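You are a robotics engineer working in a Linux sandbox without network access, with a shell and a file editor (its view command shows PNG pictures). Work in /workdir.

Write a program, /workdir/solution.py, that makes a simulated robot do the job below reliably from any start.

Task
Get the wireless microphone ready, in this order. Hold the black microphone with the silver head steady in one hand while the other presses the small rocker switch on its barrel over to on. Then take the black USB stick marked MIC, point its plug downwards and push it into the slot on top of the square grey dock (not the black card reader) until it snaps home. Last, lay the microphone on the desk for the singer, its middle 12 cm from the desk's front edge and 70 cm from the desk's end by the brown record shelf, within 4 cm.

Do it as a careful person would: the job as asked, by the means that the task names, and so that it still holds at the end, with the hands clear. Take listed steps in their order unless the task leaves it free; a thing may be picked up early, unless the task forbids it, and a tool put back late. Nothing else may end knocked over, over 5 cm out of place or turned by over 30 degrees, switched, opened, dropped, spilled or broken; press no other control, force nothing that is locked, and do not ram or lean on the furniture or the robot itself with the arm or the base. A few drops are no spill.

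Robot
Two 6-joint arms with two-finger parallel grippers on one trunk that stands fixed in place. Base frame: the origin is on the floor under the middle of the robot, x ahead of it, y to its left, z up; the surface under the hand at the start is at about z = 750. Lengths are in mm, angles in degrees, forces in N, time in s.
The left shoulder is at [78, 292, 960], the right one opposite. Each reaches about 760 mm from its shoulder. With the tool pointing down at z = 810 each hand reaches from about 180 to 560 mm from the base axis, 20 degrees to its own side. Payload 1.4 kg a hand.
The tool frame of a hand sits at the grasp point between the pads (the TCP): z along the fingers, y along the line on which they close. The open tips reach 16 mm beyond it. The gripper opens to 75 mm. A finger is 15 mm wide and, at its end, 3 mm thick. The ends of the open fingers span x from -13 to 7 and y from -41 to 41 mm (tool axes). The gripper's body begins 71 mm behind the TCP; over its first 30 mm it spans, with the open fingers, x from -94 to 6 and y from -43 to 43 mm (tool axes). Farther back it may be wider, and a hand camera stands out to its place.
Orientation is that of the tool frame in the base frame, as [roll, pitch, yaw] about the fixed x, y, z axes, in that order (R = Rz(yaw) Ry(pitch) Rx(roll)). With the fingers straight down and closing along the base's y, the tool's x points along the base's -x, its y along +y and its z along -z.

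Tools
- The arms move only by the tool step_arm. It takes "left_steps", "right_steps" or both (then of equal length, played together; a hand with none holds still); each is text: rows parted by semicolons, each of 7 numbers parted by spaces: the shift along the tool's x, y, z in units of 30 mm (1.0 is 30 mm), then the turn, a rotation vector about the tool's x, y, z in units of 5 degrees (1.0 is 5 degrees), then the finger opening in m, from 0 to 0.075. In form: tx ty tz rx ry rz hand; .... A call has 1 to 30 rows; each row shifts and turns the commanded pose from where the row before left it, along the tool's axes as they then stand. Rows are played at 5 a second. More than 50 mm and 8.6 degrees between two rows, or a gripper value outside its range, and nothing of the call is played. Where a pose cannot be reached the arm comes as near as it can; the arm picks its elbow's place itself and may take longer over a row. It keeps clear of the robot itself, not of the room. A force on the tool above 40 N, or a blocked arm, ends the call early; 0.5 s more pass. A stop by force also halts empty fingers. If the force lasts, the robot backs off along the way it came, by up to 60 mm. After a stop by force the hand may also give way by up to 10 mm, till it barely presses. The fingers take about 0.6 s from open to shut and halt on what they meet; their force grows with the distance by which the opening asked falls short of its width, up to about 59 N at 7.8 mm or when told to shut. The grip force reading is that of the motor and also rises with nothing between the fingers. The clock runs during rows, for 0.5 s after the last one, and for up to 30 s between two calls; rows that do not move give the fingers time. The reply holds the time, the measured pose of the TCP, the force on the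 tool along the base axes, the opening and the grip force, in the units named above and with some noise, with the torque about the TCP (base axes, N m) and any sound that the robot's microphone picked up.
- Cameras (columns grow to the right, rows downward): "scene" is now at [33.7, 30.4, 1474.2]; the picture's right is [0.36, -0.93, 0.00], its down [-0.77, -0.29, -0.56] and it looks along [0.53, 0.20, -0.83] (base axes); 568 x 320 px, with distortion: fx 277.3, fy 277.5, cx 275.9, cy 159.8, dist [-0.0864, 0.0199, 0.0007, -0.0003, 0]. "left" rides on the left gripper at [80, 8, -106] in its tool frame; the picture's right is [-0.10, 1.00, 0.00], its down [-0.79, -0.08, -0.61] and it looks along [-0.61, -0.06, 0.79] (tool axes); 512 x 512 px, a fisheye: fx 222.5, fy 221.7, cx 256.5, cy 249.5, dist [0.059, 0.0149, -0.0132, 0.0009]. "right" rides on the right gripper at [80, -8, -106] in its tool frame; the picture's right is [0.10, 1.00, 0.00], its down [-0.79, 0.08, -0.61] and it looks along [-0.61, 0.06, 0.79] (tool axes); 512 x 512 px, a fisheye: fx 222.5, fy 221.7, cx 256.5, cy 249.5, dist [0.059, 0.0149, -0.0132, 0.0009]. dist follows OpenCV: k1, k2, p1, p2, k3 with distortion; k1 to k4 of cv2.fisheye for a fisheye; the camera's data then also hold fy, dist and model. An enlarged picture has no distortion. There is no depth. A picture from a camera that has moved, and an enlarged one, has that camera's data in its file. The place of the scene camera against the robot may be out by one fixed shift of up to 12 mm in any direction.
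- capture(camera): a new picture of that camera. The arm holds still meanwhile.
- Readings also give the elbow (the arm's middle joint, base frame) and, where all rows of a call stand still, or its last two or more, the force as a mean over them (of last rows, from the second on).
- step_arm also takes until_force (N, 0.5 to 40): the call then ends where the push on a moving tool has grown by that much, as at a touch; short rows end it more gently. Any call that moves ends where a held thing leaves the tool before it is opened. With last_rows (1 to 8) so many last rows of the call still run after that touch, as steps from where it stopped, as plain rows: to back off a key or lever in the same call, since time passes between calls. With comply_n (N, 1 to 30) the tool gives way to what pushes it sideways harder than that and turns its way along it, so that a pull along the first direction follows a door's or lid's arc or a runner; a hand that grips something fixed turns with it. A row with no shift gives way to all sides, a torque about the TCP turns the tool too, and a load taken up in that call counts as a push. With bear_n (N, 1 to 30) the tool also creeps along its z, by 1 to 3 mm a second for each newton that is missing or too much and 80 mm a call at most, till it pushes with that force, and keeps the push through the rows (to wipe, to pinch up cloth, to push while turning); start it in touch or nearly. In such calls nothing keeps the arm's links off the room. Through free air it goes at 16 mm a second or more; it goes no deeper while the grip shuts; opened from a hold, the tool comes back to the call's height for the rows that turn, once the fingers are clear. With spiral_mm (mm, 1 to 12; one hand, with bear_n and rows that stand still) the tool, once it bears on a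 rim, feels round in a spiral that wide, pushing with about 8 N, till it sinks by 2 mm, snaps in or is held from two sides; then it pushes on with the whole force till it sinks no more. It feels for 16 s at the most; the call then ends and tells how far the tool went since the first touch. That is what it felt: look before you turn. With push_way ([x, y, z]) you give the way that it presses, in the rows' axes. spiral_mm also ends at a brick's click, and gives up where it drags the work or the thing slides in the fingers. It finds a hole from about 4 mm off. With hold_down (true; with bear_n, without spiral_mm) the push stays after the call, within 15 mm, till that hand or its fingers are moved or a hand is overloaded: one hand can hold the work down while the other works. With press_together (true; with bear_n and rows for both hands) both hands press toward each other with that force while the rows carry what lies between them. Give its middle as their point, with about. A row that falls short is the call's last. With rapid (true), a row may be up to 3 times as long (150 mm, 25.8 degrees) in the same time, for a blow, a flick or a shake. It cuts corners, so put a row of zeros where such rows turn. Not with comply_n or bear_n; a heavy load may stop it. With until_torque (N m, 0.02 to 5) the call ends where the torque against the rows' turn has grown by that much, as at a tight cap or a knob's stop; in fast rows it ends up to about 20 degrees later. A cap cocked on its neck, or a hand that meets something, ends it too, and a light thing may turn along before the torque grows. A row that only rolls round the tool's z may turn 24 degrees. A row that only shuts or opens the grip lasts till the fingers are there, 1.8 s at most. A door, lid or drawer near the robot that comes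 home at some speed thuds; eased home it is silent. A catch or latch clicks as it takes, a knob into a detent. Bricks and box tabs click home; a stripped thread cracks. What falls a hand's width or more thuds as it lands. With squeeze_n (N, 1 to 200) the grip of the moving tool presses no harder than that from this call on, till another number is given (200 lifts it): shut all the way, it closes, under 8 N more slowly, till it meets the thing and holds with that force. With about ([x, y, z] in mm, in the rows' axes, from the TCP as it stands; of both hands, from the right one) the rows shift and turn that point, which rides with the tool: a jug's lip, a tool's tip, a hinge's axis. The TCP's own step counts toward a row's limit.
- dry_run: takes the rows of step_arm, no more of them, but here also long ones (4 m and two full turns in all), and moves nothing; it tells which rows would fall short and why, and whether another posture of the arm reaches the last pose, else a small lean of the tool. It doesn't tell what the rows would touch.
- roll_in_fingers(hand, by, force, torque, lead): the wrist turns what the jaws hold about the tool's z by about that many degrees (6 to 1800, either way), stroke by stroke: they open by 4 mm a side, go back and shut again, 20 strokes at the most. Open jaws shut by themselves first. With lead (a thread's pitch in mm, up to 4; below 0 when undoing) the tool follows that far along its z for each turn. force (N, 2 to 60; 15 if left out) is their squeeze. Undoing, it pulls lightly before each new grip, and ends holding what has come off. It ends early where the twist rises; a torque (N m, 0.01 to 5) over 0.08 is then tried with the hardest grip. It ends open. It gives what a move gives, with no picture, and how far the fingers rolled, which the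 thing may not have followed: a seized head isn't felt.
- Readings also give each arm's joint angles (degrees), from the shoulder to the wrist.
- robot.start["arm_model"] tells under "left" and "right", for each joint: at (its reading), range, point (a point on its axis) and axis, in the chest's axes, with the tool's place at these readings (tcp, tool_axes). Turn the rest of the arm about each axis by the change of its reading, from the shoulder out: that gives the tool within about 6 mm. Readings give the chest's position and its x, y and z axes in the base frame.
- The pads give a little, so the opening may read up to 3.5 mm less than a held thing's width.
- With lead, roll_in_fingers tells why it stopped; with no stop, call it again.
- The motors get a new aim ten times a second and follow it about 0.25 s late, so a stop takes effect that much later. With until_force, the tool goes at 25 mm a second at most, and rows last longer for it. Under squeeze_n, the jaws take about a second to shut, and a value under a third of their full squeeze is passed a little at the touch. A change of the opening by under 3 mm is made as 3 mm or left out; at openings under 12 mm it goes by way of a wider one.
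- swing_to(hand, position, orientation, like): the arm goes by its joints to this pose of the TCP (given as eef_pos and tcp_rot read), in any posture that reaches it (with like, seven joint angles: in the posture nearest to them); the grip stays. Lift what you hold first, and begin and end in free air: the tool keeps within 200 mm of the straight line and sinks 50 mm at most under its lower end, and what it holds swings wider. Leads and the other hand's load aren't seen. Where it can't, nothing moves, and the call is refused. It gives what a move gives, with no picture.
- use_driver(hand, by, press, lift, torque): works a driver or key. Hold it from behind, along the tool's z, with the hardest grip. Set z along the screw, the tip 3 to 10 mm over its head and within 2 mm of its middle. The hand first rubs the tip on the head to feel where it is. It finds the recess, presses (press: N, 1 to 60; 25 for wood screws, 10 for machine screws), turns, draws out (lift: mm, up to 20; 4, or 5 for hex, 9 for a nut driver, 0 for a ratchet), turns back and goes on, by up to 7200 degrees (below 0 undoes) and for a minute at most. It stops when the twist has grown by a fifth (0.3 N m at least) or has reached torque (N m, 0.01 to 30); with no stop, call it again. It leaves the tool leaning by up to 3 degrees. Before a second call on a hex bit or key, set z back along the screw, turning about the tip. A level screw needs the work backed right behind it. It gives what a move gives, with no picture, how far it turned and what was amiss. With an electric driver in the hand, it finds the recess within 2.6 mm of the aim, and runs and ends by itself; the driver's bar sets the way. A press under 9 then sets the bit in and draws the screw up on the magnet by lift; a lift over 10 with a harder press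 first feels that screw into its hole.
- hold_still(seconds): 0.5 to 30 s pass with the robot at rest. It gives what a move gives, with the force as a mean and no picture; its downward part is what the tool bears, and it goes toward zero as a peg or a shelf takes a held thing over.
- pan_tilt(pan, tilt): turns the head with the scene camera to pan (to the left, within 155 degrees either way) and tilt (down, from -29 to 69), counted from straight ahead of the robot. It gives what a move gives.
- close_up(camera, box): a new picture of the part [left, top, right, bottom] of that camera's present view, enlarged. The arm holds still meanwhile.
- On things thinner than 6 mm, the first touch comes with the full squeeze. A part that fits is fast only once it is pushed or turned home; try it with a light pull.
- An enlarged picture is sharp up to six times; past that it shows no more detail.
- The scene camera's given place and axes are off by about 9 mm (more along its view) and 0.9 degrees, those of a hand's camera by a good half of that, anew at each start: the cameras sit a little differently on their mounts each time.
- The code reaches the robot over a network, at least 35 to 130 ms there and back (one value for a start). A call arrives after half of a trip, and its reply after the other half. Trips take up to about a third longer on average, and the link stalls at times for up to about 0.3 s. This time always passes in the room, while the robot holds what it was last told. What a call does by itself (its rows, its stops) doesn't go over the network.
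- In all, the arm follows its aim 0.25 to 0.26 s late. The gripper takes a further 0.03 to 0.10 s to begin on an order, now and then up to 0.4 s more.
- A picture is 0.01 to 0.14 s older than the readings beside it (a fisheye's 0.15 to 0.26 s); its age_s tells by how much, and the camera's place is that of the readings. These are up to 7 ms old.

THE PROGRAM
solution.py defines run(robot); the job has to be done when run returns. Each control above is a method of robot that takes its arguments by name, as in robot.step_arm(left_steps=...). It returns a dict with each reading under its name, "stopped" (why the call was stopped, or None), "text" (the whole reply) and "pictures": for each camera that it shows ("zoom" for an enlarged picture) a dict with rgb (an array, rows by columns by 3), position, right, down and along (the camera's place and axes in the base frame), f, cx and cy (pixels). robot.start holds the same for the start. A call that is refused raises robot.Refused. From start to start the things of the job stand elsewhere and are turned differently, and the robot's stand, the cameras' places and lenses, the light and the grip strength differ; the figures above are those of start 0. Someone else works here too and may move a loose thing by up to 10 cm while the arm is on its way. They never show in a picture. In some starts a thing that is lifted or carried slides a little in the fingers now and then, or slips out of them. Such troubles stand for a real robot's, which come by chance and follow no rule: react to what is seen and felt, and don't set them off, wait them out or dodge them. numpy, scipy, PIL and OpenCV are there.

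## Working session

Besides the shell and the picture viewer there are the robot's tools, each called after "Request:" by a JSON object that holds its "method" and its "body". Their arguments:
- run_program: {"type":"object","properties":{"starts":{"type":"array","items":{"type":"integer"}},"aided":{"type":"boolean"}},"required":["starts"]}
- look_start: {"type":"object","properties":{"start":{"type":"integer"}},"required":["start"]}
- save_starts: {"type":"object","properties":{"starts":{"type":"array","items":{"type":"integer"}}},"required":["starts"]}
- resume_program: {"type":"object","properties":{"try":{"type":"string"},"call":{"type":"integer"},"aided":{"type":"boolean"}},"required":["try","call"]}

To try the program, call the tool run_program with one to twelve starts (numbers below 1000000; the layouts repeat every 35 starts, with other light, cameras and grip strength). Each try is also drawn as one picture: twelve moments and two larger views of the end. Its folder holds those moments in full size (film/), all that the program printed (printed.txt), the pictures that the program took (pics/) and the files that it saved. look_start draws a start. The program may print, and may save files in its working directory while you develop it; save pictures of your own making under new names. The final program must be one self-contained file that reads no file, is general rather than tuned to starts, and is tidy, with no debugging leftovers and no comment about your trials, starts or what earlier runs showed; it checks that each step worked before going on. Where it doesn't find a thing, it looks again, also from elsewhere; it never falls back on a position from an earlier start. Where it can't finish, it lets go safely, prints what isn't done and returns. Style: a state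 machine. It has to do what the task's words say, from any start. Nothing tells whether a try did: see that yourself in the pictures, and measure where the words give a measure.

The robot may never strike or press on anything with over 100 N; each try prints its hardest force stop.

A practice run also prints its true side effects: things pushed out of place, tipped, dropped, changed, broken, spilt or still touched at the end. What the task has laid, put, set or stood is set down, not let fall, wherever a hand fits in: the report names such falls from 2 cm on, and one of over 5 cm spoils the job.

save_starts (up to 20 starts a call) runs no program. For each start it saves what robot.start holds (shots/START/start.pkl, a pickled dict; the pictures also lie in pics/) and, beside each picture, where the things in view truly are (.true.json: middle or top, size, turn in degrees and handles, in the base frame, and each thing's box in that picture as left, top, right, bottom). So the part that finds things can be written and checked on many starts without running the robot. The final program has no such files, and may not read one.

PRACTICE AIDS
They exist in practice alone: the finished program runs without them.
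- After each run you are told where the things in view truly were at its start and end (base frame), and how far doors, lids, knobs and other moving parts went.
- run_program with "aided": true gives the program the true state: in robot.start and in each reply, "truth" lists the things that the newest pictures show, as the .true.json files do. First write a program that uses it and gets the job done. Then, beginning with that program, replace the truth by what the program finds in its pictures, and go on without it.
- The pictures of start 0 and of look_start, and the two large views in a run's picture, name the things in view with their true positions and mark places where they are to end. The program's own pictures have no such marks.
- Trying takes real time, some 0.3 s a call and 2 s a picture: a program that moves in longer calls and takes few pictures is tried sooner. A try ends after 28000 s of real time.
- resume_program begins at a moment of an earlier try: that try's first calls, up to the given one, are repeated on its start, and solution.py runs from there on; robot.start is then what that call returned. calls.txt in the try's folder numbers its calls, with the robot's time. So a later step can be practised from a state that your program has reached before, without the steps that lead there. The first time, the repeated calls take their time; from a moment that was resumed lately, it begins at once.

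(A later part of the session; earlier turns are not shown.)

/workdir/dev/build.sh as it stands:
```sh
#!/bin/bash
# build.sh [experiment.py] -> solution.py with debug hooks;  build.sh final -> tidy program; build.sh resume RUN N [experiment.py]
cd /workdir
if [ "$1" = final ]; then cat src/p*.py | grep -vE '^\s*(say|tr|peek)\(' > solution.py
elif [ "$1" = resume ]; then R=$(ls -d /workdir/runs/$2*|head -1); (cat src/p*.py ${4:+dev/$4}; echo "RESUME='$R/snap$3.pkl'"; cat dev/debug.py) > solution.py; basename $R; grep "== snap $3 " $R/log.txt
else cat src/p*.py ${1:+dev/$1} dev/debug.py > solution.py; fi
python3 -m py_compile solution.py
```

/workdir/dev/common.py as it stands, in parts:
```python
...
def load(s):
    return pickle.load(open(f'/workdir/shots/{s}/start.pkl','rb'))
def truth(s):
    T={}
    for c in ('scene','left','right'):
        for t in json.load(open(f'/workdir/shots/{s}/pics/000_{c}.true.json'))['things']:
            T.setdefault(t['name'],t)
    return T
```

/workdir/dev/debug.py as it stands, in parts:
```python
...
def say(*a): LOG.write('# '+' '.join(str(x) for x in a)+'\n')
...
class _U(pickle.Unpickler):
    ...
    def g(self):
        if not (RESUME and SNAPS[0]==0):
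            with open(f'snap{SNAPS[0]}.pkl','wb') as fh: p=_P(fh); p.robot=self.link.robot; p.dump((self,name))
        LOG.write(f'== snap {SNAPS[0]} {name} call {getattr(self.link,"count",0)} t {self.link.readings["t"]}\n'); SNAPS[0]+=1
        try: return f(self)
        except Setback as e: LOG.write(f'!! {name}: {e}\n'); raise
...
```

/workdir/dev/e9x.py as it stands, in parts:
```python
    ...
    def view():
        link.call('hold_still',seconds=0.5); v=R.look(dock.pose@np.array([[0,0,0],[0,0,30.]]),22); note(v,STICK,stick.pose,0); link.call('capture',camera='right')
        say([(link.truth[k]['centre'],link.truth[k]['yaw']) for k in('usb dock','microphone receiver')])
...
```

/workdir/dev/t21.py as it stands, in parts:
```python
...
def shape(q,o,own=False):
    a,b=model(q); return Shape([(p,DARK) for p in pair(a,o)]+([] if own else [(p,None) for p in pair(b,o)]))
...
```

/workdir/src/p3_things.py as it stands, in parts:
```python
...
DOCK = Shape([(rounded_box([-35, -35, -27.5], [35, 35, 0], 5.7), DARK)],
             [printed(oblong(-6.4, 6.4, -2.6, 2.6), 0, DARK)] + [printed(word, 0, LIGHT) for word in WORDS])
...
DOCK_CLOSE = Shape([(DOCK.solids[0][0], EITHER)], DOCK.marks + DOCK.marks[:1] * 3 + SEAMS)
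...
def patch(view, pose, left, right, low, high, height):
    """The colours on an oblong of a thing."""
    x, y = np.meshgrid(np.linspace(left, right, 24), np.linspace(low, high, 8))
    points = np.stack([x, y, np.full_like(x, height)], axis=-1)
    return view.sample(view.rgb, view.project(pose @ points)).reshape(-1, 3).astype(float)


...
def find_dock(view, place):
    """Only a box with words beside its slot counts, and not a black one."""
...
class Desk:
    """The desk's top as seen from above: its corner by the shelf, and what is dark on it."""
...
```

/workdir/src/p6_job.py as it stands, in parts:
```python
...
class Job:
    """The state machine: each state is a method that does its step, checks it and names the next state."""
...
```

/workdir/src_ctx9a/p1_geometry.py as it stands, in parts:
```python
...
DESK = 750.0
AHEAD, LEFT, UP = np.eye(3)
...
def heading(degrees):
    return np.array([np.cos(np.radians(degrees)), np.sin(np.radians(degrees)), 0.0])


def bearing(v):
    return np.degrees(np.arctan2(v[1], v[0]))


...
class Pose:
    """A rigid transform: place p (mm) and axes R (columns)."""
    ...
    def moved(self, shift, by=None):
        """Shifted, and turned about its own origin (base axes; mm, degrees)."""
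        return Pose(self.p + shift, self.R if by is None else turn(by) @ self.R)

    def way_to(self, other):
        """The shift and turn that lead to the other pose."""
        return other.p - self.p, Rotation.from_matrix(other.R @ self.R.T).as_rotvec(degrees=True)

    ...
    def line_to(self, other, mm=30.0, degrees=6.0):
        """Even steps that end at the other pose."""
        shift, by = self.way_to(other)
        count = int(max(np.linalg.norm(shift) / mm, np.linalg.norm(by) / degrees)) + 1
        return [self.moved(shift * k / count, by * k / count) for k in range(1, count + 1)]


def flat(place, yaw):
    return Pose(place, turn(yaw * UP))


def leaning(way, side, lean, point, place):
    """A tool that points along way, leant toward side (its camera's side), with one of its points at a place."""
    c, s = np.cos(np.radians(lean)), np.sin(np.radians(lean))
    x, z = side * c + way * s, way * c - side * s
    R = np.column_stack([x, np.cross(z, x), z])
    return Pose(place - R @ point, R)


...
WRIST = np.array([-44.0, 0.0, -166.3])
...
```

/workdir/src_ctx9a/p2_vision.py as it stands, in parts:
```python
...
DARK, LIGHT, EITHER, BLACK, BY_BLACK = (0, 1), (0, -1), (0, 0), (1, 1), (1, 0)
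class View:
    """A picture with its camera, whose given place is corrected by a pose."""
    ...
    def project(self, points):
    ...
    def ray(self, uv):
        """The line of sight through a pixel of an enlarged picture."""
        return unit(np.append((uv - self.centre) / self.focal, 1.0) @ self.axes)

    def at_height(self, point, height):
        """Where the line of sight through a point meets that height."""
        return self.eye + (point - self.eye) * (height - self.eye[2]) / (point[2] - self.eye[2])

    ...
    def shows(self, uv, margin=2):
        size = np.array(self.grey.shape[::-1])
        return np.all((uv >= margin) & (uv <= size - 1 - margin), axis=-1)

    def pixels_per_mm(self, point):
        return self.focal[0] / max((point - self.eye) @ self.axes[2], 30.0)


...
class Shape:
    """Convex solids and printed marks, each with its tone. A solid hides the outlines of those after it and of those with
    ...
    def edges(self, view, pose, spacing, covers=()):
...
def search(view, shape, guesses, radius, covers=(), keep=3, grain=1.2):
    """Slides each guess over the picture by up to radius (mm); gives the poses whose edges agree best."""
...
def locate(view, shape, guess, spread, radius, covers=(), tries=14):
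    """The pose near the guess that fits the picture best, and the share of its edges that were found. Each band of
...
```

```bash
cd /workdir && cat dev/debug.py dev/lib.py dev/snap.py dev/brief.sh dev/ed.py dev/few.py dev/e16.py dev/t42.py; ls dev
```

```text
# ================================================================ debug hooks (dev only)
import pickle, time
np.set_printoptions(precision=1, suppress=True, linewidth=200)
FITS, SHEET = [], []
def _name(shape): return {id(S.solids[0]):n for S,n in ((MIC,'mic'),(STICK,'stick'),(STICK_CLOSE,'stick'),(DOCK,'dock'),(SWITCH_OFF,'off'),(SWITCH_ON,'on'))}.get(id(shape.solids[0]),'other')
def _pic(v): return dict(rgb=v.rgb,position=v.eye,right=v.axes[0],down=v.axes[1],along=v.axes[2],f=v.focal[0],cx=v.centre[0],cy=v.centre[1])
def note(view,shape,pose,score,guess=None,covers=(),spread=None,radius=None):
    im=(255*(view.rgb[:,:,::-1]/255.)**0.7).astype(np.uint8)
    for u in view.project(pose@shape.edges(view,pose,4.0,covers)[0]):
        if view.shows(u): im[int(round(u[1])),int(round(u[0]))]=(0,0,255)
    cv2.putText(im,f'{len(FITS)} {_name(shape)} {score:.2f} t{LINK[0].readings["t"]:.0f}',(4,20),0,0.7,(255,255,0),2)
    cv2.imwrite(f'fit{len(FITS):02d}.png',im)
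    g=guess or pose
    FITS.append(dict(name=_name(shape),pic=_pic(view),pose=(pose.p,pose.R),guess=(g.p,g.R),covers=list(covers),spread=spread,radius=radius,score=score,t=LINK[0].readings['t'],readings={k:v for k,v in LINK[0].readings.items() if k not in('pictures','truth','arm_model')}))
    if guess is not None: LOG.write(f'   fit {len(FITS)-1} {_name(shape)} {score:.2f} {guess.way_to(pose)[0]} {guess.way_to(pose)[1]}\n')
LOG=open('log.txt','w',buffering=1); LINK=[None]
_locate,_find_switch=locate,find_switch
def locate(view,shape,guess,spread,radius,covers=(),**k):
    pose,score=_locate(view,shape,guess,spread,radius,covers,**k)
    if view.rgb.shape[0]==512: note(view,shape,pose,score,guess,covers,spread,radius)
    return pose,score
def find_switch(view,mic,state,covers,span):
    r=_find_switch(view,mic,state,covers,span); note(view,state,*r,mic); return r
_call=Link.call
def _logged(self,control,**a):
    LINK[0]=self; r=_call(self,control,**a); self.count=getattr(self,'count',0)+1
    if 'truth' in r: self.truth={**getattr(self,'truth',{}),**{t['name']:t for t in r['truth']}}
    seen=self.__dict__.setdefault('seen',{})
    for t in r.get('truth',()):
        if t['name'] in('wireless microphone','microphone receiver','usb dock') and np.linalg.norm(np.array(t['centre'])-seen.get(t['name'],0))>(4 if t['name']=='usb dock' else 8):
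            seen[t['name']]=np.array(t['centre']); LOG.write(f"   T {t['name'].split()[-1]} {[int(x) for x in t['centre']]} yaw {t['yaw']} tilt {t.get('tilt')}\n")
    if 'left_eef_pos' in r and control!='hold_still':
        std=('eef_pos','tcp_rot','ft_force','moment','_opening','finger_force','joint angles','elbow','chest','head pan','joints allow','mean force')
        extra=[l for l in r['text'].split('\n') if not any(k in l[:30] for k in std) and not l.startswith('t:')]
        h='left' if 'left_steps' in a else 'right'; o={k:v for k,v in a.items() if 'steps' not in k}
        LOG.write(f"{self.count} {r['t']:.1f} {h[0]} n{a.get(h+'_steps','').count(';')+1} {o or ''} {r[h+'_eef_pos']} {r[h+'_tcp_rot']} F{r[h+'_ft_force']} o{r[h+'_opening']}/{r[h+'_finger_force']} {extra or ''}\n")
    return r
Link.call=_logged
def tr(job,tag,cam='left'):
    link=job.link
    if 'truth' not in link.robot.start: return
    link.call('capture',camera=cam); t=link.truth; m,s=t['wireless microphone'],t.get('microphone switch'); a=s['axis']; p=job.mic.pose
    say(tag,'true',m['centre'],'tilt',m['tilt'],'roll',round(np.degrees(np.arcsin(a[2]/np.linalg.norm(a)))),'yaw',round(bearing(a))-90,'sw',s['centre'],s['now'],'| believed',p.p,'pitch',round(np.degrees(np.arcsin(p.R[2,0]))),'roll',round(roll_of(p)),'yaw',round(bearing(p.R[:,0])),'sw',p@SWITCH)
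peek=note
def say(*a): LOG.write('# '+' '.join(str(x) for x in a)+'\n')
_G=globals(); SNAPS=[0]
class _P(pickle.Pickler):
    def persistent_id(self,o):
        if o is self.robot: return 'robot'
        if isinstance(o,(type,Shape,Balls)):
            for k,v in _G.items():
                if v is o and k[0]!='_' and k not in('Rotation',): return k
class _U(pickle.Unpickler):
    def persistent_load(self,k): return self.robot if k=='robot' else _G[k]
def _wrap(name):
    f=getattr(Job,name)
    def g(self):
        if not (RESUME and SNAPS[0]==0):
            with open(f'snap{SNAPS[0]}.pkl','wb') as fh: p=_P(fh); p.robot=self.link.robot; p.dump((self,name))
        LOG.write(f'== snap {SNAPS[0]} {name} call {getattr(self.link,"count",0)} t {self.link.readings["t"]}\n'); SNAPS[0]+=1
        try: return f(self)
        except Setback as e: LOG.write(f'!! {name}: {e}\n'); raise
    g.__name__=name; setattr(Job,name,g)
RESUME=globals().get('RESUME')
if 'Job' in _G:
    _names=[n for n in Job.__dict__ if n[0]!='_']
    for _n in _names[_names.index('clear_hands'):]:
        if Job.__dict__[_n].__code__.co_argcount==1: _wrap(_n)
    if RESUME:
        def _init(self,robot):
            with open(RESUME,'rb') as fh: u=_U(fh); u.robot=robot; job,name=u.load()
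            self.__dict__.update(job.__dict__); self.link.readings=robot.start if 'left_eef_pos' in robot.start else self.link.readings; LINK[0]=self.link
            self.clear_hands=lambda: (self.__dict__.pop('clear_hands'),getattr(self,globals().get('GOTO') or name))[1]
        Job.__init__=_init
_run=run
def run(robot):
    try: _run(robot)
    finally: pickle.dump(FITS,open('fits.pkl','wb'))
import glob,sys
for _f in sorted(glob.glob('/workdir/src/p*.py')): exec(compile(open(_f).read(),_f,'exec'))
np.set_printoptions(precision=1,suppress=True,linewidth=200)
import lib,pickle,glob
from lib import *
class _U(pickle.Unpickler):
    def persistent_load(self,k): return None if k=='robot' else getattr(lib,k)
def snap(run,n): return _U(open(sorted(glob.glob(f'/workdir/runs/{run}*'))[0]+f'/snap{n}.pkl','rb')).load()[0]
def readings(run,side):
    import re
    out={}
    for l in open(sorted(glob.glob(f'/workdir/runs/{run}*'))[0]+'/log.txt'):
        m=re.match(r'(\d+) \S+ '+side[0]+r' n\d+ .*?(\[.*?\]) (\[.*?\]) F(\[.*?\])',l)
        if m: out[int(m[1])]=(Pose(eval(m[2]),Rotation.from_euler('xyz',eval(m[3]),degrees=True).as_matrix()),eval(m[4]))
    return out
#!/bin/bash
# brief.sh RUN: states with their weakest fits, setbacks and key notes
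cd /workdir; for R in $(ls -d runs/$1*); do echo "--- $R"; python3 - $R <<'PY'
import sys,re
out=[];cur=None
for l in open(sys.argv[1]+'/log.txt'):
    l=re.sub(r'\s+',' ',l.strip()).replace('[ ','[').replace(' ]',']')
    if l.startswith('=='):
        w=l.split(); out.append(f'\n{w[2]}:{w[3]}@{w[5]}')
    elif l.startswith('fit'):
        w=l.split(); out.append(f' {w[1]}{w[2][:2]}{w[3][1:]}')
    elif l.startswith('!!'): out.append(' '+l[:150])
    elif l.startswith(('# insertion','# move','# miss','# upright','# pressed')): out.append(' <'+l[2:75]+'>')
    elif l.startswith('# find'): out.append(' f'+l.split(']')[1].split()[0])
print(''.join(out).replace('\n',' | '))
PY
done
import glob
def sub(part,old,new):
    path=glob.glob(f'/workdir/src/p{part}*.py')[0] if isinstance(part,int) else part
    s=open(path).read(); assert s.count(old)==1,(path,old,s.count(old)); open(path,'w').write(s.replace(old,new))
def between(part,first,last,new):
    path=glob.glob(f'/workdir/src/p{part}*.py')[0] if isinstance(part,int) else part
    s=open(path).read(); a=s.index(first); b=s.index(last,a+1) if last else len(s); open(path,'w').write(s[:a]+new+s[b:])
MOST_SETBACKS=4
MOST_SETBACKS=1
def take_stick(self): return None
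Job.take_stick=take_stick
def give_up(self): return None
from snap import *
j=snap('055_start4',12); r=j.right; d=j.dock.pose; ob=j.obstacles(r,j.dock)
print('dock',d.p,d.R[:,2],'shift',r.shift,r.turn,'hold',r.hold.inv().p,j.right_grip.gap_to(r.hold.inv()))
for c in CORNERS:
    t=d@entering(c,1,0*UP)@r.hold.inv(); tr_=t.moved(-r.shift,-r.turn)
    print(c,round(corner_room(d,c,r.hold.inv(),ob),1),'slack',round(slack('right',t),1),round(slack('right',tr_),1),joints_for('right',tr_),'lens',(d.inv()@t@LENS)[2].round())
print(slack('right',(d@SEATED@r.hold.inv()).moved(-r.shift,-r.turn)))
print([(round(a,1),b,c) for a,b,c in plan_insertion(d,ob,0)[:14]])
j=snap('055_start7',17); l=j.left
off=plan_handover(l.hold.inv(), j.right_grip, j.desk, j.obstacles(l, j.right)); t=off@j.right_grip
for b in (0,70): 
    tt=t.moved(-b*t.R[:,2]); print(tt.p,joints_for('right',tt),'wrist',tt@WRIST,'lens',tt@LENS)
print(j.link.readings['right_joint angles'])
brief.sh
build.sh
calib.py
common.py
dbg.py
debug.py
dockfit.pkl
e1.py
e10.py
e11.py
e12.py
e13.py
e14.py
e15.py
e16.py
e17.py
e18.py
e19.py
e2.py
e20.py
e3.py
e4.py
e5.py
e6.py
e7.py
e8.py
e9.py
e9x.py
ed.py
few.py
ik.py
kin.py
last.sh
lib.py
m0.png
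m18.png
m27.png
m9.png
mont.py
shapes.py
sheet.py
snap.py
t1.py
t10.py
t11.py
t12.py
t13.py
t14.py
t15.py
t16.py
t17.py
t18.py
t19.py
t2.py
t20.py
t21.py
t22.py
t23.py
t24.py
t25.py
t26.py
t27.py
t28.py
t29.py
t3.py
t30.py
t31.py
t32.py
t33.py
t34.py
t35.py
t36.py
t37.py
t38.py
t39.py
t4.py
t40.py
t41.py
t42.py
t5.py
t6.py
t7.py
t8.py
t9.py
v.png
v2.png
views.py
vis.py
xlib.py
xp.py
```

```bash
cd /workdir/dev && python3 t42.py; cat common.py; grep -n "insertion\|corners\|!!" ../runs/055_start4/log.txt | head -20; ls ../runs | tail -12
```

```text
dock [652.  -51.3 783.2] [-0.  -0.1  1. ] shift [  4.2 -10.3   7.1] [ 8.7 -7.6  0. ] hold [-22.2  -0.2  15.8] (np.float64(6.872308284446808), np.float64(3.3125189643488135))
[-1. -1.  0.] 8.2 slack 9.0 -90.0 None lens 85.0
[-1.  1.  0.] -5.8 slack 45.0 37.9 [ 19.8  51.2  91.3 -23.6   6.8  12.5] lens 13.0
[ 1. -1.  0.] 6.3 slack 7.2 -90.0 None lens 85.0
[1. 1. 0.] -5.8 slack 44.0 35.1 [ 29.4  52.2  88.3 -20.4 -15.9  -6.7] lens 13.0
17.663944136751557
[(np.float64(7.3), 0, 55), (-190.0, 180, 30), (-190.0, 90, 30), (-190.0, -90, 30), (-191.2, 180, 35), (-191.2, 180, 25), (-191.2, 90, 35), (-191.2, 90, 25), (-191.2, -90, 35), (-191.2, -90, 25), (-192.5, 180, 40), (-192.5, 180, 20), (-192.5, 90, 40), (-192.5, 90, 20)]
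[285.7 -77.3 805.7] [ 71.9  27.2 140.9  -5.4 -44.7 -66. ] wrist [144.3 -41.4 896.8] lens [ 242.8 -135.7  917. ]
[234.3 -76.1 853.2] [ 82.8  16.3 138.2  19.1 -47.  -50.7] wrist [ 92.9 -40.3 944.3] lens [ 191.4 -134.6  964.4]
[-43.4, 4.7, 0.0, 88.8, 86.4, 89.9, -43.3]
import pickle, json, numpy as np, cv2
def load(s):
    return pickle.load(open(f'/workdir/shots/{s}/start.pkl','rb'))
def truth(s):
    T={}
    for c in ('scene','left','right'):
        for t in json.load(open(f'/workdir/shots/{s}/pics/000_{c}.true.json'))['things']:
            T.setdefault(t['name'],t)
    return T
100:# insertion 0.004643604303265825 0 55 room 1.90587229596613
138:# insertion 7.313478924293419 0 55 room 16.53963620631737
164:# corners [-1. -1.  0.] [ 1. -1.  0.]
165:!! enter_slot: the right arm cannot reach that far
178:!! survey: the dock is not in sight
191:!! survey: the dock is not in sight
204:!! survey: the dock is not in sight
217:!! survey: the dock is not in sight
052_start5
053_start10
054_start10
055_start1
055_start11
055_start17
055_start2
055_start4
055_start7
056_start2
057_start2
058_start2
```

```bash
cd /workdir/dev && cat > t43.py <<'E'
from common import *
for s in range(35):
    T=truth(s)
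    f=lambda n:(lambda t:f"{[int(x) for x in t['centre']]} y{t['yaw']} t{t.get('tilt')}")(T[n]) if n in T else '-'
    print(s,'dock',f('usb dock'),'| stick',f('microphone receiver'),'| mic',f('wireless microphone'))
E
python3 t43.py; ls ../runs/055_start11/pics | head -20; grep find ../runs/055_start11/log.txt | head -20
```

```text
0 dock [638, -63, 766] y92.0 t4 | stick - | mic [557, 137, 772] y-135.0 t86
1 dock [623, -89, 764] y133.0 t0 | stick - | mic [593, 101, 772] y-135.0 t86
2 dock [673, -338, 766] y60.0 t3 | stick [410, -85, 754] y-135.0 t90 | mic [522, 31, 772] y-135.0 t86
3 dock [522, -137, 764] y-49.0 t0 | stick [410, -14, 754] y-135.0 t90 | mic [522, 101, 772] y-135.0 t86
4 dock [635, -47, 767] y106.0 t5 | stick - | mic [557, 137, 772] y-135.0 t86
5 dock [586, -74, 766] y178.0 t4 | stick - | mic [522, 101, 772] y-135.0 t86
6 dock [523, -62, 764] y-132.0 t0 | stick - | mic [487, 137, 772] y-135.0 t86
7 dock [545, -115, 764] y-157.0 t0 | stick [375, -49, 754] y-135.0 t90 | mic [487, 66, 772] y-135.0 t86
8 dock [612, -121, 767] y176.0 t6 | stick [445, -49, 754] y-135.0 t90 | mic [557, 66, 772] y-135.0 t86
9 dock [551, -107, 767] y165.0 t4 | stick [375, -49, 754] y-135.0 t90 | mic [487, 66, 772] y-135.0 t86
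10 dock [549, -119, 764] y-49.0 t0 | stick - | mic [522, 101, 772] y-135.0 t86
11 dock [522, -14, 780] y-130.0 t21 | stick - | mic [487, 137, 772] y-135.0 t86
12 dock [545, -43, 764] y-39.0 t0 | stick - | mic [487, 137, 772] y-135.0 t86
13 dock [593, -174, 766] y63.0 t4 | stick [410, -85, 754] y-135.0 t90 | mic [522, 31, 772] y-135.0 t86
14 dock [554, -121, 764] y-4.0 t0 | stick - | mic [487, 66, 772] y-135.0 t86
15 dock [604, -103, 766] y90.0 t4 | stick [410, -14, 754] y-135.0 t90 | mic [522, 101, 772] y-135.0 t86
16 dock [620, -54, 764] y-90.0 t0 | stick - | mic [557, 137, 772] y-135.0 t86
17 dock [599, -108, 767] y18.0 t3 | stick [410, -14, 754] y-135.0 t90 | mic [522, 101, 772] y-135.0 t86
18 dock [605, -49, 764] y-61.0 t0 | stick - | mic [557, 137, 772] y-135.0 t86
19 dock [574, -12, 766] y177.0 t2 | stick - | mic [522, 172, 772] y-135.0 t86
20 dock [570, -195, 766] y29.0 t3 | stick [410, -85, 754] y-135.0 t90 | mic [522, 30, 772] y-135.0 t86
21 dock [531, -66, 764] y-152.0 t0 | stick - | mic [487, 137, 772] y-135.0 t86
22 dock [530, -35, 766] y159.0 t4 | stick - | mic [487, 137, 772] y-135.0 t86
23 dock [609, -98, 767] y170.0 t3 | stick - | mic [557, 66, 772] y-135.0 t86
24 dock [578, -81, 764] y-47.0 t0 | stick [410, -14, 754] y-135.0 t90 | mic [522, 101, 772] y-135.0 t86
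25 dock [559, -120, 764] y-33.0 t0 | stick - | mic [522, 101, 772] y-135.0 t86
26 dock [545, -50, 764] y-102.0 t0 | stick - | mic [487, 137, 772] y-135.0 t86
27 dock [523, -71, 764] y-141.0 t0 | stick - | mic [487, 137, 772] y-135.0 t86
28 dock [598, -44, 764] y-52.0 t0 | stick - | mic [557, 137, 772] y-135.0 t86
29 dock [608, -56, 766] y-43.0 t3 | stick - | mic [557, 137, 772] y-135.0 t86
30 dock [574, -134, 765] y-52.0 t1 | stick [445, -49, 754] y-135.0 t90 | mic [557, 66, 772] y-135.0 t86
31 dock [519, -89, 764] y-46.0 t0 | stick - | mic [522, 172, 772] y-135.0 t86
32 dock [598, -115, 767] y15.0 t5 | stick - | mic [522, 101, 772] y-135.0 t86
33 dock [612, -122, 766] y14.0 t3 | stick [410, -14, 754] y-135.0 t90 | mic [522, 101, 772] y-135.0 t86
34 dock [587, -83, 764] y74.0 t0 | stick [410, -14, 754] y-135.0 t90 | mic [522, 101, 772] y-135.0 t86
000_left.json
000_left.png
000_right.json
000_right.png
000_scene.json
000_scene.png
012_scene.json
012_scene.png
013_zoom.json
013_zoom.png
014_zoom.json
014_zoom.png
015_zoom.json
015_zoom.png
016_zoom.json
016_zoom.png
018_zoom.json
018_zoom.png
019_zoom.json
019_zoom.png
# find microphone [523. 158. 750.] 0.93 (array([510.8, 136.7, 771.5]), -68, 0)
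# find dock [ 172. -274.  750.] 0.27 (array([ 162.4, -304.5,  778.9]), 0, -2)
# find dock [595. -25. 750.] 0.0 (array([612. ,   3.6, 781.8]), -100, -6)
# find dock [ 166. -316.  750.] 0.27 (array([ 162.8, -305.9,  778.4]), 0, -1)
# find dock [ 172. -469.  750.] 0.27 (array([ 184.9, -475.4,  780.2]), -42, 3)
# find dock [ 361. -373.  750.] 0.4 (array([ 348.8, -368.8,  787.4]), 45, 11)
# find microphone [520. 155. 750.] 0.93 (array([507.6, 133.7, 771.5]), -68, 0)
# find dock [592. -31. 750.] 0.0 (array([608.4,   0.3, 781.8]), -100, -6)
# find dock [ 163. -301.  750.] 0.26 (array([ 159.3, -306.4,  777.9]), 90, 0)
# find dock [ 358. -376.  750.] 0.37 (array([ 349.7, -373.5,  782.1]), 46, 1)
# find dock [ 172. -262.  750.] 0.26 (array([ 159.1, -306. ,  778.5]), -90, -1)
# find dock [ 169. -463.  750.] 0.22 (array([ 180.8, -479.9,  778.1]), 137, -1)
# find microphone [ 277. -433.  750.] 0.43 (array([ 326.7, -401.1,  771.5]), -129, 0)
# find microphone [526. 161. 750.] 0.92 (array([513.2, 139.7, 771.5]), -68, 0)
# find dock [ 175. -274.  750.] 0.26 (array([ 165.6, -303.9,  778.8]), 180, 2)
# find dock [598. -22. 750.] 0.0 (array([614. ,   6.5, 781.5]), -100, -5)
# find dock [ 361. -370.  750.] 0.43 (array([ 356.3, -364.8,  783.2]), 46, 11)
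# find dock [ 169. -316.  750.] 0.26 (array([ 165.3, -303.9,  779.6]), -90, 2)
# find dock [ 175. -475.  750.] 0.24 (array([ 180.3, -476.9,  780.8]), -130, 0)
# find microphone [523. 158. 750.] 0.93 (array([511. , 136.7, 771.5]), -68, 0)
```

```bash
cd /workdir/dev && cat > t44.py <<'E'
from lib import *
import json
def pic(path):
    d=json.load(open(path+'.json')); d=dict(d); d['rgb']=cv2.imread(path+'.png')[:,:,::-1].copy()
    for k in ('position','right','down','along'): d[k]=np.array(d[k],float)
    return d
if __name__=='__main__':
    R='/workdir/runs/055_start11/pics/'
    w=View(pic(R+'012_scene')); d=Desk(w)
    a=cv2.resize(w.rgb[:,:,::-1],None,fx=1.6,fy=1.6,interpolation=cv2.INTER_CUBIC); b=cv2.imread(R+'015_zoom.png'); b=cv2.resize(b,(int(b.shape[1]*512/b.shape[0]),512))
    cv2.imwrite('v.png',np.hstack([a,b]))
E
python3 t44.py
```

```text
(no output)
```

View /workdir/dev/v.png

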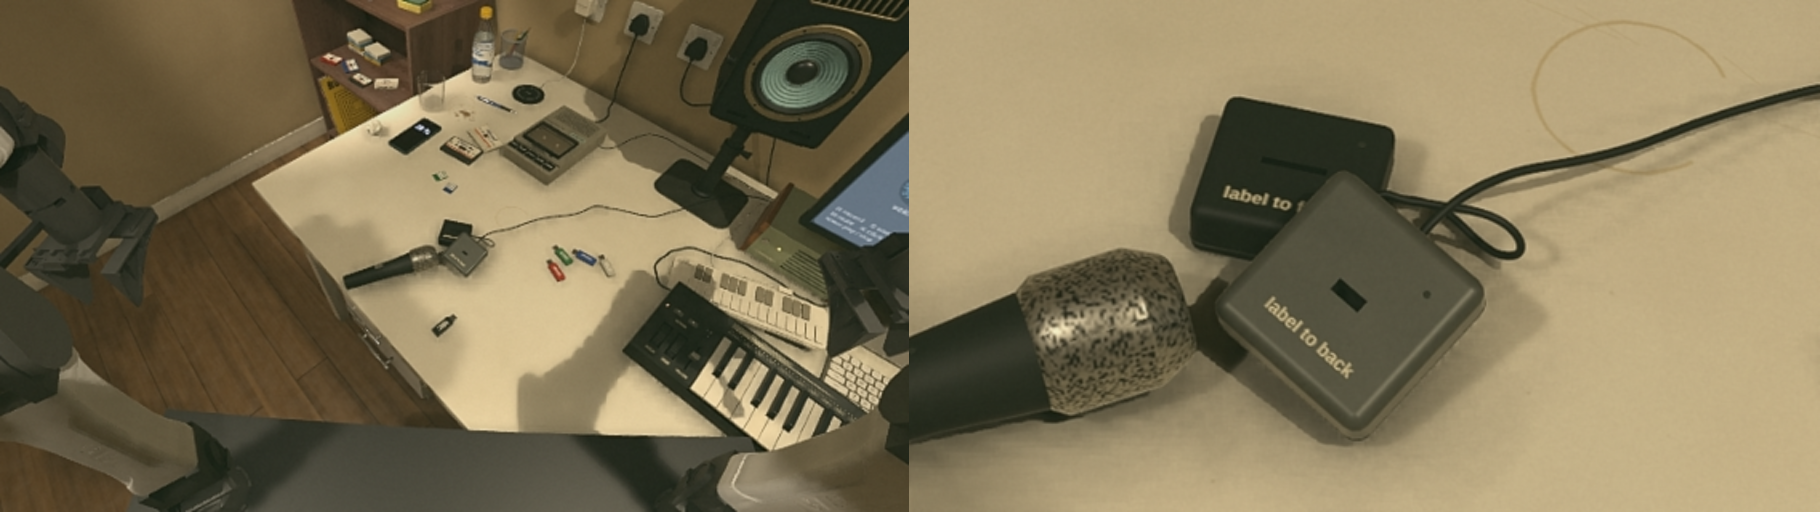

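```bash
cd /workdir/dev && cat > zooms.py <<'E'
from t44 import *
from common import truth
import glob,re,os
def centre(v):
    r=v.ray(np.array(v.grey.shape[::-1])/2); return v.eye+r*(DESK-v.eye[2])/r[2]
def zooms(name,span,runs='*',per=2):
    """first zooms of each run that are centred on the thing, with about that vertical span in mm"""
    out=[]
    for R in sorted(glob.glob(f'/workdir/runs/{runs}_start*')):
        s=int(R.split('start')[1]); T=truth(s%35); n=0
        if name not in T: continue
        for j in sorted(glob.glob(R+'/pics/*_zoom.json')):
            d=json.load(open(j))
            if d['position'][2]<1400: continue
            p=pic(j[:-5]); v=View(p); c=centre(v); mm=v.grey.shape[0]/v.pixels_per_mm(c)
            if np.linalg.norm(v.at_height(c,T[name]['centre'][2])-T[name]['centre'])<55 and span[0]<mm<span[1]:
                out.append((os.path.basename(R),j[:-5],c,T[name])); n+=1
                if n>=per: break
    return out
if __name__=='__main__':
    z=zooms('usb dock',(130,260),per=1); import pickle
    seen={}
    for r in z: seen[r[0].split('start')[1]+'/'+r[0][:2]]=r
    pickle.dump(list(seen.values()),open('dockz.pkl','wb')); print(len(z),[r[0] for r in seen.values()])
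E
time python3 zooms.py
cat > t45.py <<'E'
from zooms import *
import pickle,time,sys
for name,path,c,t in pickle.load(open('dockz.pkl','rb')):
    if len(sys.argv)>1 and not any(a in name for a in sys.argv[1:]): continue
    v=View(pic(path)); t0=time.time(); d,s=find_dock(v,c)
    print(name,round(s,2),'off',(d@(-14*UP)-t['centre']).round(),'dyaw',round((bearing(d.R[:,0])-t['yaw']+180)%360-180),'tilt',round(np.degrees(np.arccos(d.R[2,2]))),t['tilt'],f'{time.time()-t0:.0f}s')
E
python3 t45.py
```

```text
46 ['004_start0', '005_start1', '005_start10', '005_start11', '005_start12', '005_start2', '005_start3', '005_start4', '005_start5', '005_start6', '005_start7', '005_start8', '005_start9', '016_start0', '029_start0', '037_start0', '039_start3', '046_start1', '046_start10', '049_start13', '049_start5', '049_start3', '052_start13', '050_start27', '052_start5', '052_start0', '052_start10', '055_start1', '055_start11', '055_start17', '055_start2', '055_start4', '055_start7']
004_start0 0.79 off [  2. -26.  -2.] dyaw -1 tilt 0 4 2s
005_start1 0.95 off [-5.  2. -0.] dyaw 1 tilt 0 0 1s
005_start10 0.94 off [ -8. -13.   0.] dyaw -1 tilt 1 0 2s
005_start11 0.5 off [27.  9. -6.] dyaw -2 tilt 15 21 2s
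005_start12 0.82 off [-6.  4.  1.] dyaw 0 tilt 2 0 1s
005_start2 0.78 off [ 20. -15.  -0.] dyaw 0 tilt 3 3 2s
005_start3 0.95 off [ 7.  7. -0.] dyaw 0 tilt 1 0 1s
005_start4 0.65 off [22. -3. -2.] dyaw 1 tilt 2 5 1s
005_start5 0.94 off [  4. -10.  -0.] dyaw -1 tilt 4 4 2s
005_start6 0.89 off [18.  4. -0.] dyaw 1 tilt 1 0 2s
005_start7 0.87 off [17.  8.  1.] dyaw 0 tilt 2 0 2s
005_start8 0.91 off [17. -7.  1.] dyaw 0 tilt 7 6 1s
005_start9 0.93 off [-7.  1. -1.] dyaw 1 tilt 3 4 1s
016_start0 0.7 off [ -0. -26.  -1.] dyaw 0 tilt 2 4 1s
029_start0 0.73 off [  1. -26.  -2.] dyaw -1 tilt 0 4 1s
037_start0 0.74 off [  1. -26.  -2.] dyaw 0 tilt 1 4 1s
039_start3 0.95 off [8. 8. 0.] dyaw 0 tilt 1 0 2s
046_start1 0.96 off [-6.  2. -0.] dyaw 1 tilt 0 0 2s
046_start10 0.95 off [ -8. -13.   0.] dyaw -1 tilt 1 0 1s
049_start13 0.9 off [16.  3. -0.] dyaw 0 tilt 3 4 1s
049_start5 0.92 off [ 4. -9. -0.] dyaw -1 tilt 4 4 1s
049_start3 0.95 off [8. 7. 0.] dyaw 0 tilt 1 0 1s
052_start13 0.91 off [16.  3. -1.] dyaw 0 tilt 3 4 1s
050_start27 0.91 off [ 8. -6.  0.] dyaw 1 tilt 1 0 2s
052_start5 0.93 off [ 4. -9. -0.] dyaw -1 tilt 4 4 1s
052_start0 0.77 off [  1. -26.  -2.] dyaw -1 tilt 1 4 1s
052_start10 0.95 off [ -8. -13.   0.] dyaw -1 tilt 1 0 1s
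055_start1 0.96 off [-6.  2. -0.] dyaw 1 tilt 1 0 1s
055_start11 0.0 off [ 89.  18. -12.] dyaw 30 tilt 6 21 1s
055_start17 0.87 off [13. -7. -1.] dyaw -1 tilt 4 3 1s
055_start2 0.77 off [ 20. -15.  -1.] dyaw 0 tilt 3 3 2s
055_start4 0.68 off [18. -3.  2.] dyaw 4 tilt 7 5 1s
055_start7 0.87 off [17.  8.  1.] dyaw 0 tilt 2 0 1s
real	0m3.372s
user	0m3.346s
sys	0m0.131s
```

```bash
cd /workdir/dev && cat > t46.py <<'E'
from zooms import *
import pickle,time,sys
ims=[]
for name,path,c,t in pickle.load(open('dockz.pkl','rb')):
    if name not in sys.argv[1:]: continue
    v=View(pic(path)); d,s=find_dock(v,c)
    im=v.rgb[:,:,::-1].copy(); m=v.project(d.p).astype(int); r=int(62*v.pixels_per_mm(d.p))
    im=cv2.resize(im,None,fx=2,fy=2,interpolation=cv2.INTER_CUBIC)
    for u in v.project(d@DOCK.edges(v,d,3.0)[0]):
        if v.shows(u): im[int(2*u[1]+0.5),int(2*u[0]+0.5)]=(0,0,255)
    im=np.pad(im,((400,400),(400,400),(0,0)))[400+2*(m[1]-r):400+2*(m[1]+r),400+2*(m[0]-r):400+2*(m[0]+r)]
    ims.append(cv2.resize(im,(440,440)))
cv2.imwrite('v.png',np.hstack(ims))
E
python3 t46.py 005_start4 055_start4 016_start0 005_start11
```

```text
(no output)
```

View /workdir/dev/v.png

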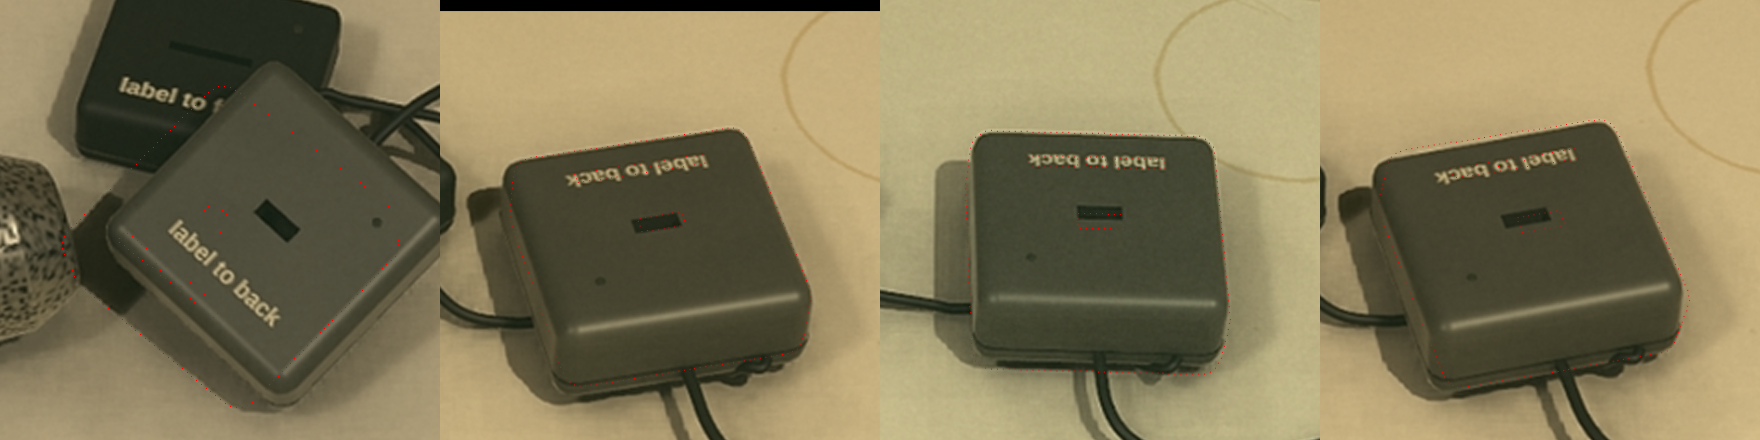

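```bash
cd /workdir/dev && cat > t47.py <<'E'
import lib
from zooms import *
import pickle,time,sys
DOCK_MARKS=Shape([],DOCK.marks+DOCK.marks[:1]*2)
def find_dock(view, place):
    guesses = [flat(view.at_height(place, DESK + 18) + 11 * UP, yaw) for yaw in range(0, 360, 10)]
    starts = search(view, DOCK_MARKS, guesses, 40, keep=3, grain=0.7)
    fits = [locate(view, DOCK_CLOSE, Pose(view.at_height(s.p, DESK+32), s.R), (1.5, 1.5, 8, 10, 10, 4), 3, tries=30) for s in starts]
    dock, score = max(fits, key=lambda f: f[1])
    black = np.median(patch(view, dock, -20, 20, 6, 26, 0)) < 0.25 * np.percentile(view.grey, 70)
    height = DESK + 27.5 * dock.R[2, 2] + 33 * np.abs(dock.R[2, :2]).sum()
    return Pose(view.at_height(dock.p, height), dock.R), 0.0 if black else score
if __name__=='__main__':
  for name,path,c,t in pickle.load(open('dockz.pkl','rb')):
    if len(sys.argv)>1 and not any(a in name for a in sys.argv[1:]): continue
    v=View(pic(path)); t0=time.time(); d,s=find_dock(v,c)
    print(name,round(s,2),'off',(d@(-14*UP)-t['centre']).round(),'dyaw',round((bearing(d.R[:,0])-t['yaw']+180)%360-180),'tilt',round(np.degrees(np.arccos(d.R[2,2]))),t['tilt'],f'{time.time()-t0:.0f}s')
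E
python3 t47.py 005 055 016 004
```

```text
004_start0 0.79 off [  0. -26.   1.] dyaw -3 tilt 5 4 4s
005_start1 0.77 off [-6.  2.  1.] dyaw 0 tilt 2 0 4s
005_start10 0.79 off [ -8. -13.   0.] dyaw 0 tilt 1 0 4s
005_start11 0.96 off [28. -3.  2.] dyaw 2 tilt 26 21 5s
005_start12 0.62 off [-9.  4.  5.] dyaw 5 tilt 7 0 5s
005_start2 0.71 off [ 22. -16.  -2.] dyaw 2 tilt 2 3 4s
005_start3 0.77 off [ 7.  7. -0.] dyaw 0 tilt 1 0 5s
005_start4 0.65 off [20. -1. -0.] dyaw -2 tilt 4 5 4s
005_start5 0.79 off [ 4. -9. -1.] dyaw -1 tilt 3 4 4s
005_start6 0.79 off [18.  4. -0.] dyaw 0 tilt 1 0 4s
005_start7 0.69 off [15.  9.  4.] dyaw 1 tilt 5 0 4s
005_start8 0.79 off [16. -6.  2.] dyaw 0 tilt 9 6 4s
005_start9 0.81 off [-7.  1. -2.] dyaw 0 tilt 3 4 4s
016_start0 0.81 off [ -0. -26.   1.] dyaw -3 tilt 5 4 4s
055_start1 0.79 off [-6.  2.  1.] dyaw 0 tilt 2 0 4s
055_start11 0.96 off [28. -4.  2.] dyaw 2 tilt 26 21 4s
055_start17 0.72 off [13. -8. -2.] dyaw 0 tilt 3 3 6s
055_start2 0.68 off [ 21. -16.  -1.] dyaw 2 tilt 2 3 7s
055_start4 0.71 off [21. -1. -2.] dyaw -2 tilt 2 5 5s
055_start7 0.68 off [16.  9.  3.] dyaw 0 tilt 5 0 4s
```

```bash
cd /workdir/dev && cat > t48.py <<'E'
import lib
from zooms import *
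import pickle,time,sys
DOCK_MARKS=Shape([],DOCK.marks+DOCK.marks[:1]*2)
V={'A':Shape([(DOCK.solids[0][0],EITHER)],DOCK.marks+DOCK.marks[:1]*2),'B':DOCK,'C':Shape([(DOCK.solids[0][0],EITHER)],DOCK.marks*2+DOCK.marks[:1]*2)}
def go(view,place,t=None):
    guesses = [flat(view.at_height(place, DESK + 18) + 11 * UP, yaw) for yaw in range(0, 360, 10)]
    starts = search(view, DOCK_MARKS, guesses, 40, keep=2, grain=0.7)
    out=''
    for k,S in V.items():
        fits = [locate(view, S, Pose(view.at_height(s.p, DESK+32), s.R), (1.5, 1.5, 8, 10, 10, 4), 3, tries=20) for s in starts]
        d, score = max(fits, key=lambda f: f[1])
        out+=f' | {k} {score:.2f}'
        if t: out+=f" dyaw {round((bearing(d.R[:,0])-t['yaw']+180)%360-180)} tilt {round(np.degrees(np.arccos(d.R[2,2])))-t['tilt']}"
    return out+(f" grey {np.median(patch(view, d, -20, 20, 6, 26, 0)) / np.percentile(view.grey, 70):.2f}")
for name,path,c,t in pickle.load(open('dockz.pkl','rb')):
    if not any(a in name for a in ('005','055','016')): continue
    print(name,go(View(pic(path)),c,t))
for n in (14,16,18,19,13):
    v=View(pic(f'/workdir/runs/055_start11/pics/{n:03d}_zoom')); print('neg',n,go(v,centre(v)))
E
python3 t48.py
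```

```text
005_start1  | A 0.98 dyaw 1 tilt 2 | B 0.95 dyaw 1 tilt 2 | C 0.98 dyaw 1 tilt 2 grey 0.41
005_start10  | A 0.98 dyaw 0 tilt 1 | B 0.95 dyaw 0 tilt 2 | C 0.98 dyaw -1 tilt 2 grey 0.41
005_start11  | A 0.95 dyaw 2 tilt 4 | B 0.47 dyaw -8 tilt 1 | C 0.97 dyaw 2 tilt 5 grey 0.50
005_start12  | A 0.83 dyaw -1 tilt 4 | B 0.83 dyaw -2 tilt 4 | C 0.83 dyaw -2 tilt 5 grey 0.41
005_start2  | A 0.90 dyaw 2 tilt -1 | B 0.82 dyaw -1 tilt 0 | C 0.92 dyaw 1 tilt -1 grey 0.40
005_start3  | A 0.98 dyaw 0 tilt 0 | B 0.95 dyaw 0 tilt 1 | C 0.98 dyaw 0 tilt 1 grey 0.39
005_start4  | A 0.87 dyaw -2 tilt -1 | B 0.71 dyaw 1 tilt -2 | C 0.90 dyaw -2 tilt -1 grey 0.40
005_start5  | A 0.97 dyaw -1 tilt -1 | B 0.92 dyaw -1 tilt -1 | C 0.97 dyaw -1 tilt -1 grey 0.42
005_start6  | A 0.99 dyaw 0 tilt 1 | B 0.89 dyaw 0 tilt 1 | C 0.99 dyaw 0 tilt 1 grey 0.40
005_start7  | A 0.96 dyaw 0 tilt 2 | B 0.85 dyaw 1 tilt 5 | C 0.96 dyaw 0 tilt 2 grey 0.40
005_start8  | A 0.97 dyaw 0 tilt 1 | B 0.90 dyaw 0 tilt 2 | C 0.97 dyaw 0 tilt 1 grey 0.42
005_start9  | A 0.98 dyaw 1 tilt -1 | B 0.91 dyaw 1 tilt -1 | C 0.98 dyaw 1 tilt -1 grey 0.43
016_start0  | A 0.93 dyaw -3 tilt 1 | B 0.73 dyaw 0 tilt -3 | C 0.95 dyaw 0 tilt 1 grey 0.41
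055_start1  | A 0.98 dyaw 1 tilt 2 | B 0.96 dyaw 2 tilt 2 | C 0.98 dyaw 1 tilt 2 grey 0.41
055_start11  | A 0.96 dyaw 2 tilt 4 | B 0.37 dyaw 3 tilt -6 | C 0.97 dyaw 2 tilt 5 grey 0.50
055_start17  | A 0.96 dyaw -1 tilt 1 | B 0.88 dyaw -1 tilt 1 | C 0.97 dyaw -1 tilt 1 grey 0.41
055_start2  | A 0.88 dyaw 2 tilt -1 | B 0.80 dyaw -1 tilt -1 | C 0.91 dyaw 0 tilt -1 grey 0.41
055_start4  | A 0.87 dyaw -2 tilt -1 | B 0.70 dyaw 1 tilt -2 | C 0.89 dyaw -2 tilt -1 grey 0.40
055_start7  | A 0.95 dyaw 0 tilt 2 | B 0.80 dyaw 1 tilt 6 | C 0.96 dyaw 0 tilt 2 grey 0.41
neg 14  | A 0.19 | B 0.10 | C 0.19 grey 0.40
neg 16  | A 0.18 | B 0.08 | C 0.17 grey 0.46
neg 18  | A 0.36 | B 0.14 | C 0.36 grey 0.51
neg 19  | A 0.33 | B 0.20 | C 0.33 grey 0.30
neg 13  | A 0.29 | B 0.18 | C 0.28 grey 0.95
```

```bash
cd /workdir/dev && cat > t49.py <<'E'
from lib import *
import pickle,glob,os
C=Shape([(DOCK.solids[0][0],EITHER)],DOCK.marks*2+DOCK.marks[:1]*2)
for R in sorted(glob.glob('/workdir/runs/05[0-8]*')):
    if not os.path.exists(R+'/fits.pkl'): continue
    for i,f in enumerate(pickle.load(open(R+'/fits.pkl','rb'))):
        if f['name']=='dock' and f['radius'] and f['radius']>=40:
            v=View(f['pic']); g=Pose(*f['guess']); out=''
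            for S in (DOCK,C):
                p,s=locate(v,S,g,f['spread'],f['radius'],f['covers']); a,b=g.way_to(p); out+=f' | {s:.2f} {a} {b}'
            print(R[-12:],i,out)
E
python3 t49.py
```

```text
s/052_start0 35  | 0.76 [ 2.9 -0.2 -4.2] [0.3 1.2 0.4] | 0.73 [ 4.7 -0.2 -2.9] [0.1 4.9 0. ]
/052_start10 32  | 0.88 [ 0.5 10.4  7.4] [0.1 3.5 2.8] | 0.97 [ 0.5 10.5  7.1] [-0.6  3.8  2.8]
/052_start13 30  | 0.55 [-16.6  -9.    2.1] [-2.7  0.7 -0.6] | 0.85 [-18.6 -13.9   4. ] [-2.8 -0.7  0.1]
s/052_start5 50  | 0.90 [ 0.5 10.1 -2.8] [ 2.2  1.6 -0.1] | 0.94 [ 1.  10.1 -3. ] [ 2.3  1.9 -0. ]
s/055_start1 29  | 0.75 [-2.2  4.2 -4.1] [ 2.3  1.  -1.6] | 0.78 [-0.9  4.8 -3.9] [ 2.4  2.3 -1.8]
/055_start17 39  | 0.89 [-10.7  -4.9   4.5] [ 0.9 -3.2  2.3] | 0.93 [-9.1 -4.4  4.4] [ 0.7 -1.7  2.5]
s/055_start2 20  | 0.67 [-4.   9.1 -1.3] [ 2.7  0.3 -1.1] | 0.94 [-3.4  8.7 -2. ] [ 2.4 -0.  -0.7]
s/055_start2 28  | 0.67 [-17.7  15.8   3.3] [-1.   1.1 -3. ] | 0.86 [-16.5  15.8   3.6] [-1.2  3.  -2.9]
s/055_start4 22  | 0.57 [-6.7 12.2 -7.4] [-2.5  1.6 -1.2] | 0.66 [-5.8 12.4 -5. ] [-3.9  5.9 -1. ]
```

```bash
cd /workdir && ls runs/055_start7 | grep -v "^fit\|^snap"; ls runs/055_start7/film; grep -n "body" runs/055_start7/log.txt | head -5 | cut -c1-400
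```

```text
calls.txt
film
film.png
log.txt
pics
printed.txt
solution.py
00_0s.png
01_22s.png
02_60s.png
03_86s.png
04_113s.png
05_143s.png
06_203s.png
07_245s.png
08_301s.png
09_363s.png
10_485s.png
11_554s.png
224:188 309.5 r n27  [277.4, -98.5, 871.0] [-143.3, -23.9, -72.3] F[-0.1, -0.1, -0.9] o54.4/0.1 ["right hand out of reach, approached as far as the arm can: row 23 (row 23: the arm would meet the robot's body; short by 4.0 mm and 1.0 degrees)", 'stops so far: 1', "stopped in row 24 (right hand): the arm was blocked (arm near the robot's body); the commanded pose is now the measured one"]
225:!! hand_over: a move fell short: stopped in row 24 (right hand): the arm was blocked (arm near the robot's body); the commanded pose is now the measured one
268:223 380.6 r n27  [278.9, -93.9, 888.7] [-135.4, -19.7, -72.0] F[0.6, -1.8, 2.0] o54.1/0.0 ["right hand out of reach, approached as far as the arm can: row 23 (row 23: the arm would meet the robot's body; short by 26.0 mm and 6.0 degrees)", 'stops so far: 1']
311:258 452.5 r n28  [276.7, -93.3, 886.7] [-138.8, -21.2, -73.1] F[0.9, 2.9, 0.7] o54.1/0.1 ["right hand out of reach, approached as far as the arm can: row 24 (row 24: the arm would meet the robot's body; short by 12.0 mm and 3.0 degrees)", 'stops so far: 1']
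355:293 522.6 r n28  [281.5, -99.3, 885.3] [-136.2, -19.8, -69.9] F[0.9, -1.9, 2.2] o54.1/0.1 ["right hand out of reach, approached as far as the arm can: row 23 (row 23: the arm would meet the robot's body; short by 7.0 mm and 2.0 degrees)", 'stops so far: 1']
```

View /workdir/runs/055_start7/film/08_301s.png

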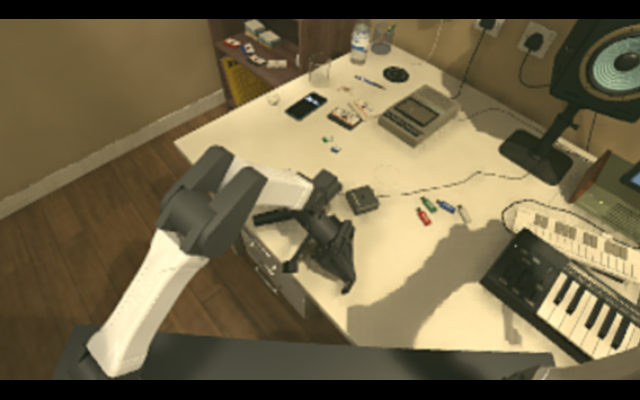

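```bash
cd /workdir/dev && cat > e21.py <<'E'
def probe(self):
    import re
    r=self.right
    for lean in (0,40):
      for y in (-120,-30):
        for z in (790,830,870,910,950):
            R=leaning(-UP,heading(200),lean,np.zeros(3),np.zeros(3)).R
            a=Pose((400,y,z+0),R); old=r.aim
            rows=[]; aims=r.aim.line_to(a,400,100)+[a.moved((-12*k,0,0)) for k in range(1,26)]
            for aim in aims:
                shift, by = r.aim.way_to(aim)
                rows.append(" ".join(f"{n:.5f}" for n in (*(shift @ r.aim.R / 30), *(by @ r.aim.R / 5), 0.054))); r.aim=aim
            r.aim=old
            try: t=self.link.robot.dry_run(right_steps=";".join(rows))['text']
            except Exception as e: say('ref',e); continue
            m=re.search(r"row (\d+): ([^;]*);",t)
            if m:
                p=aims[int(m[1])-1]; say(lean,y,z,'tcp',p.p,'wrist',p@WRIST,m[2])
            else: say(lean,y,z,t[:200].replace('\n','|'))
Job.clear_hands=probe
E
cd .. && dev/build.sh e21.py
```

```text
(no output)
```

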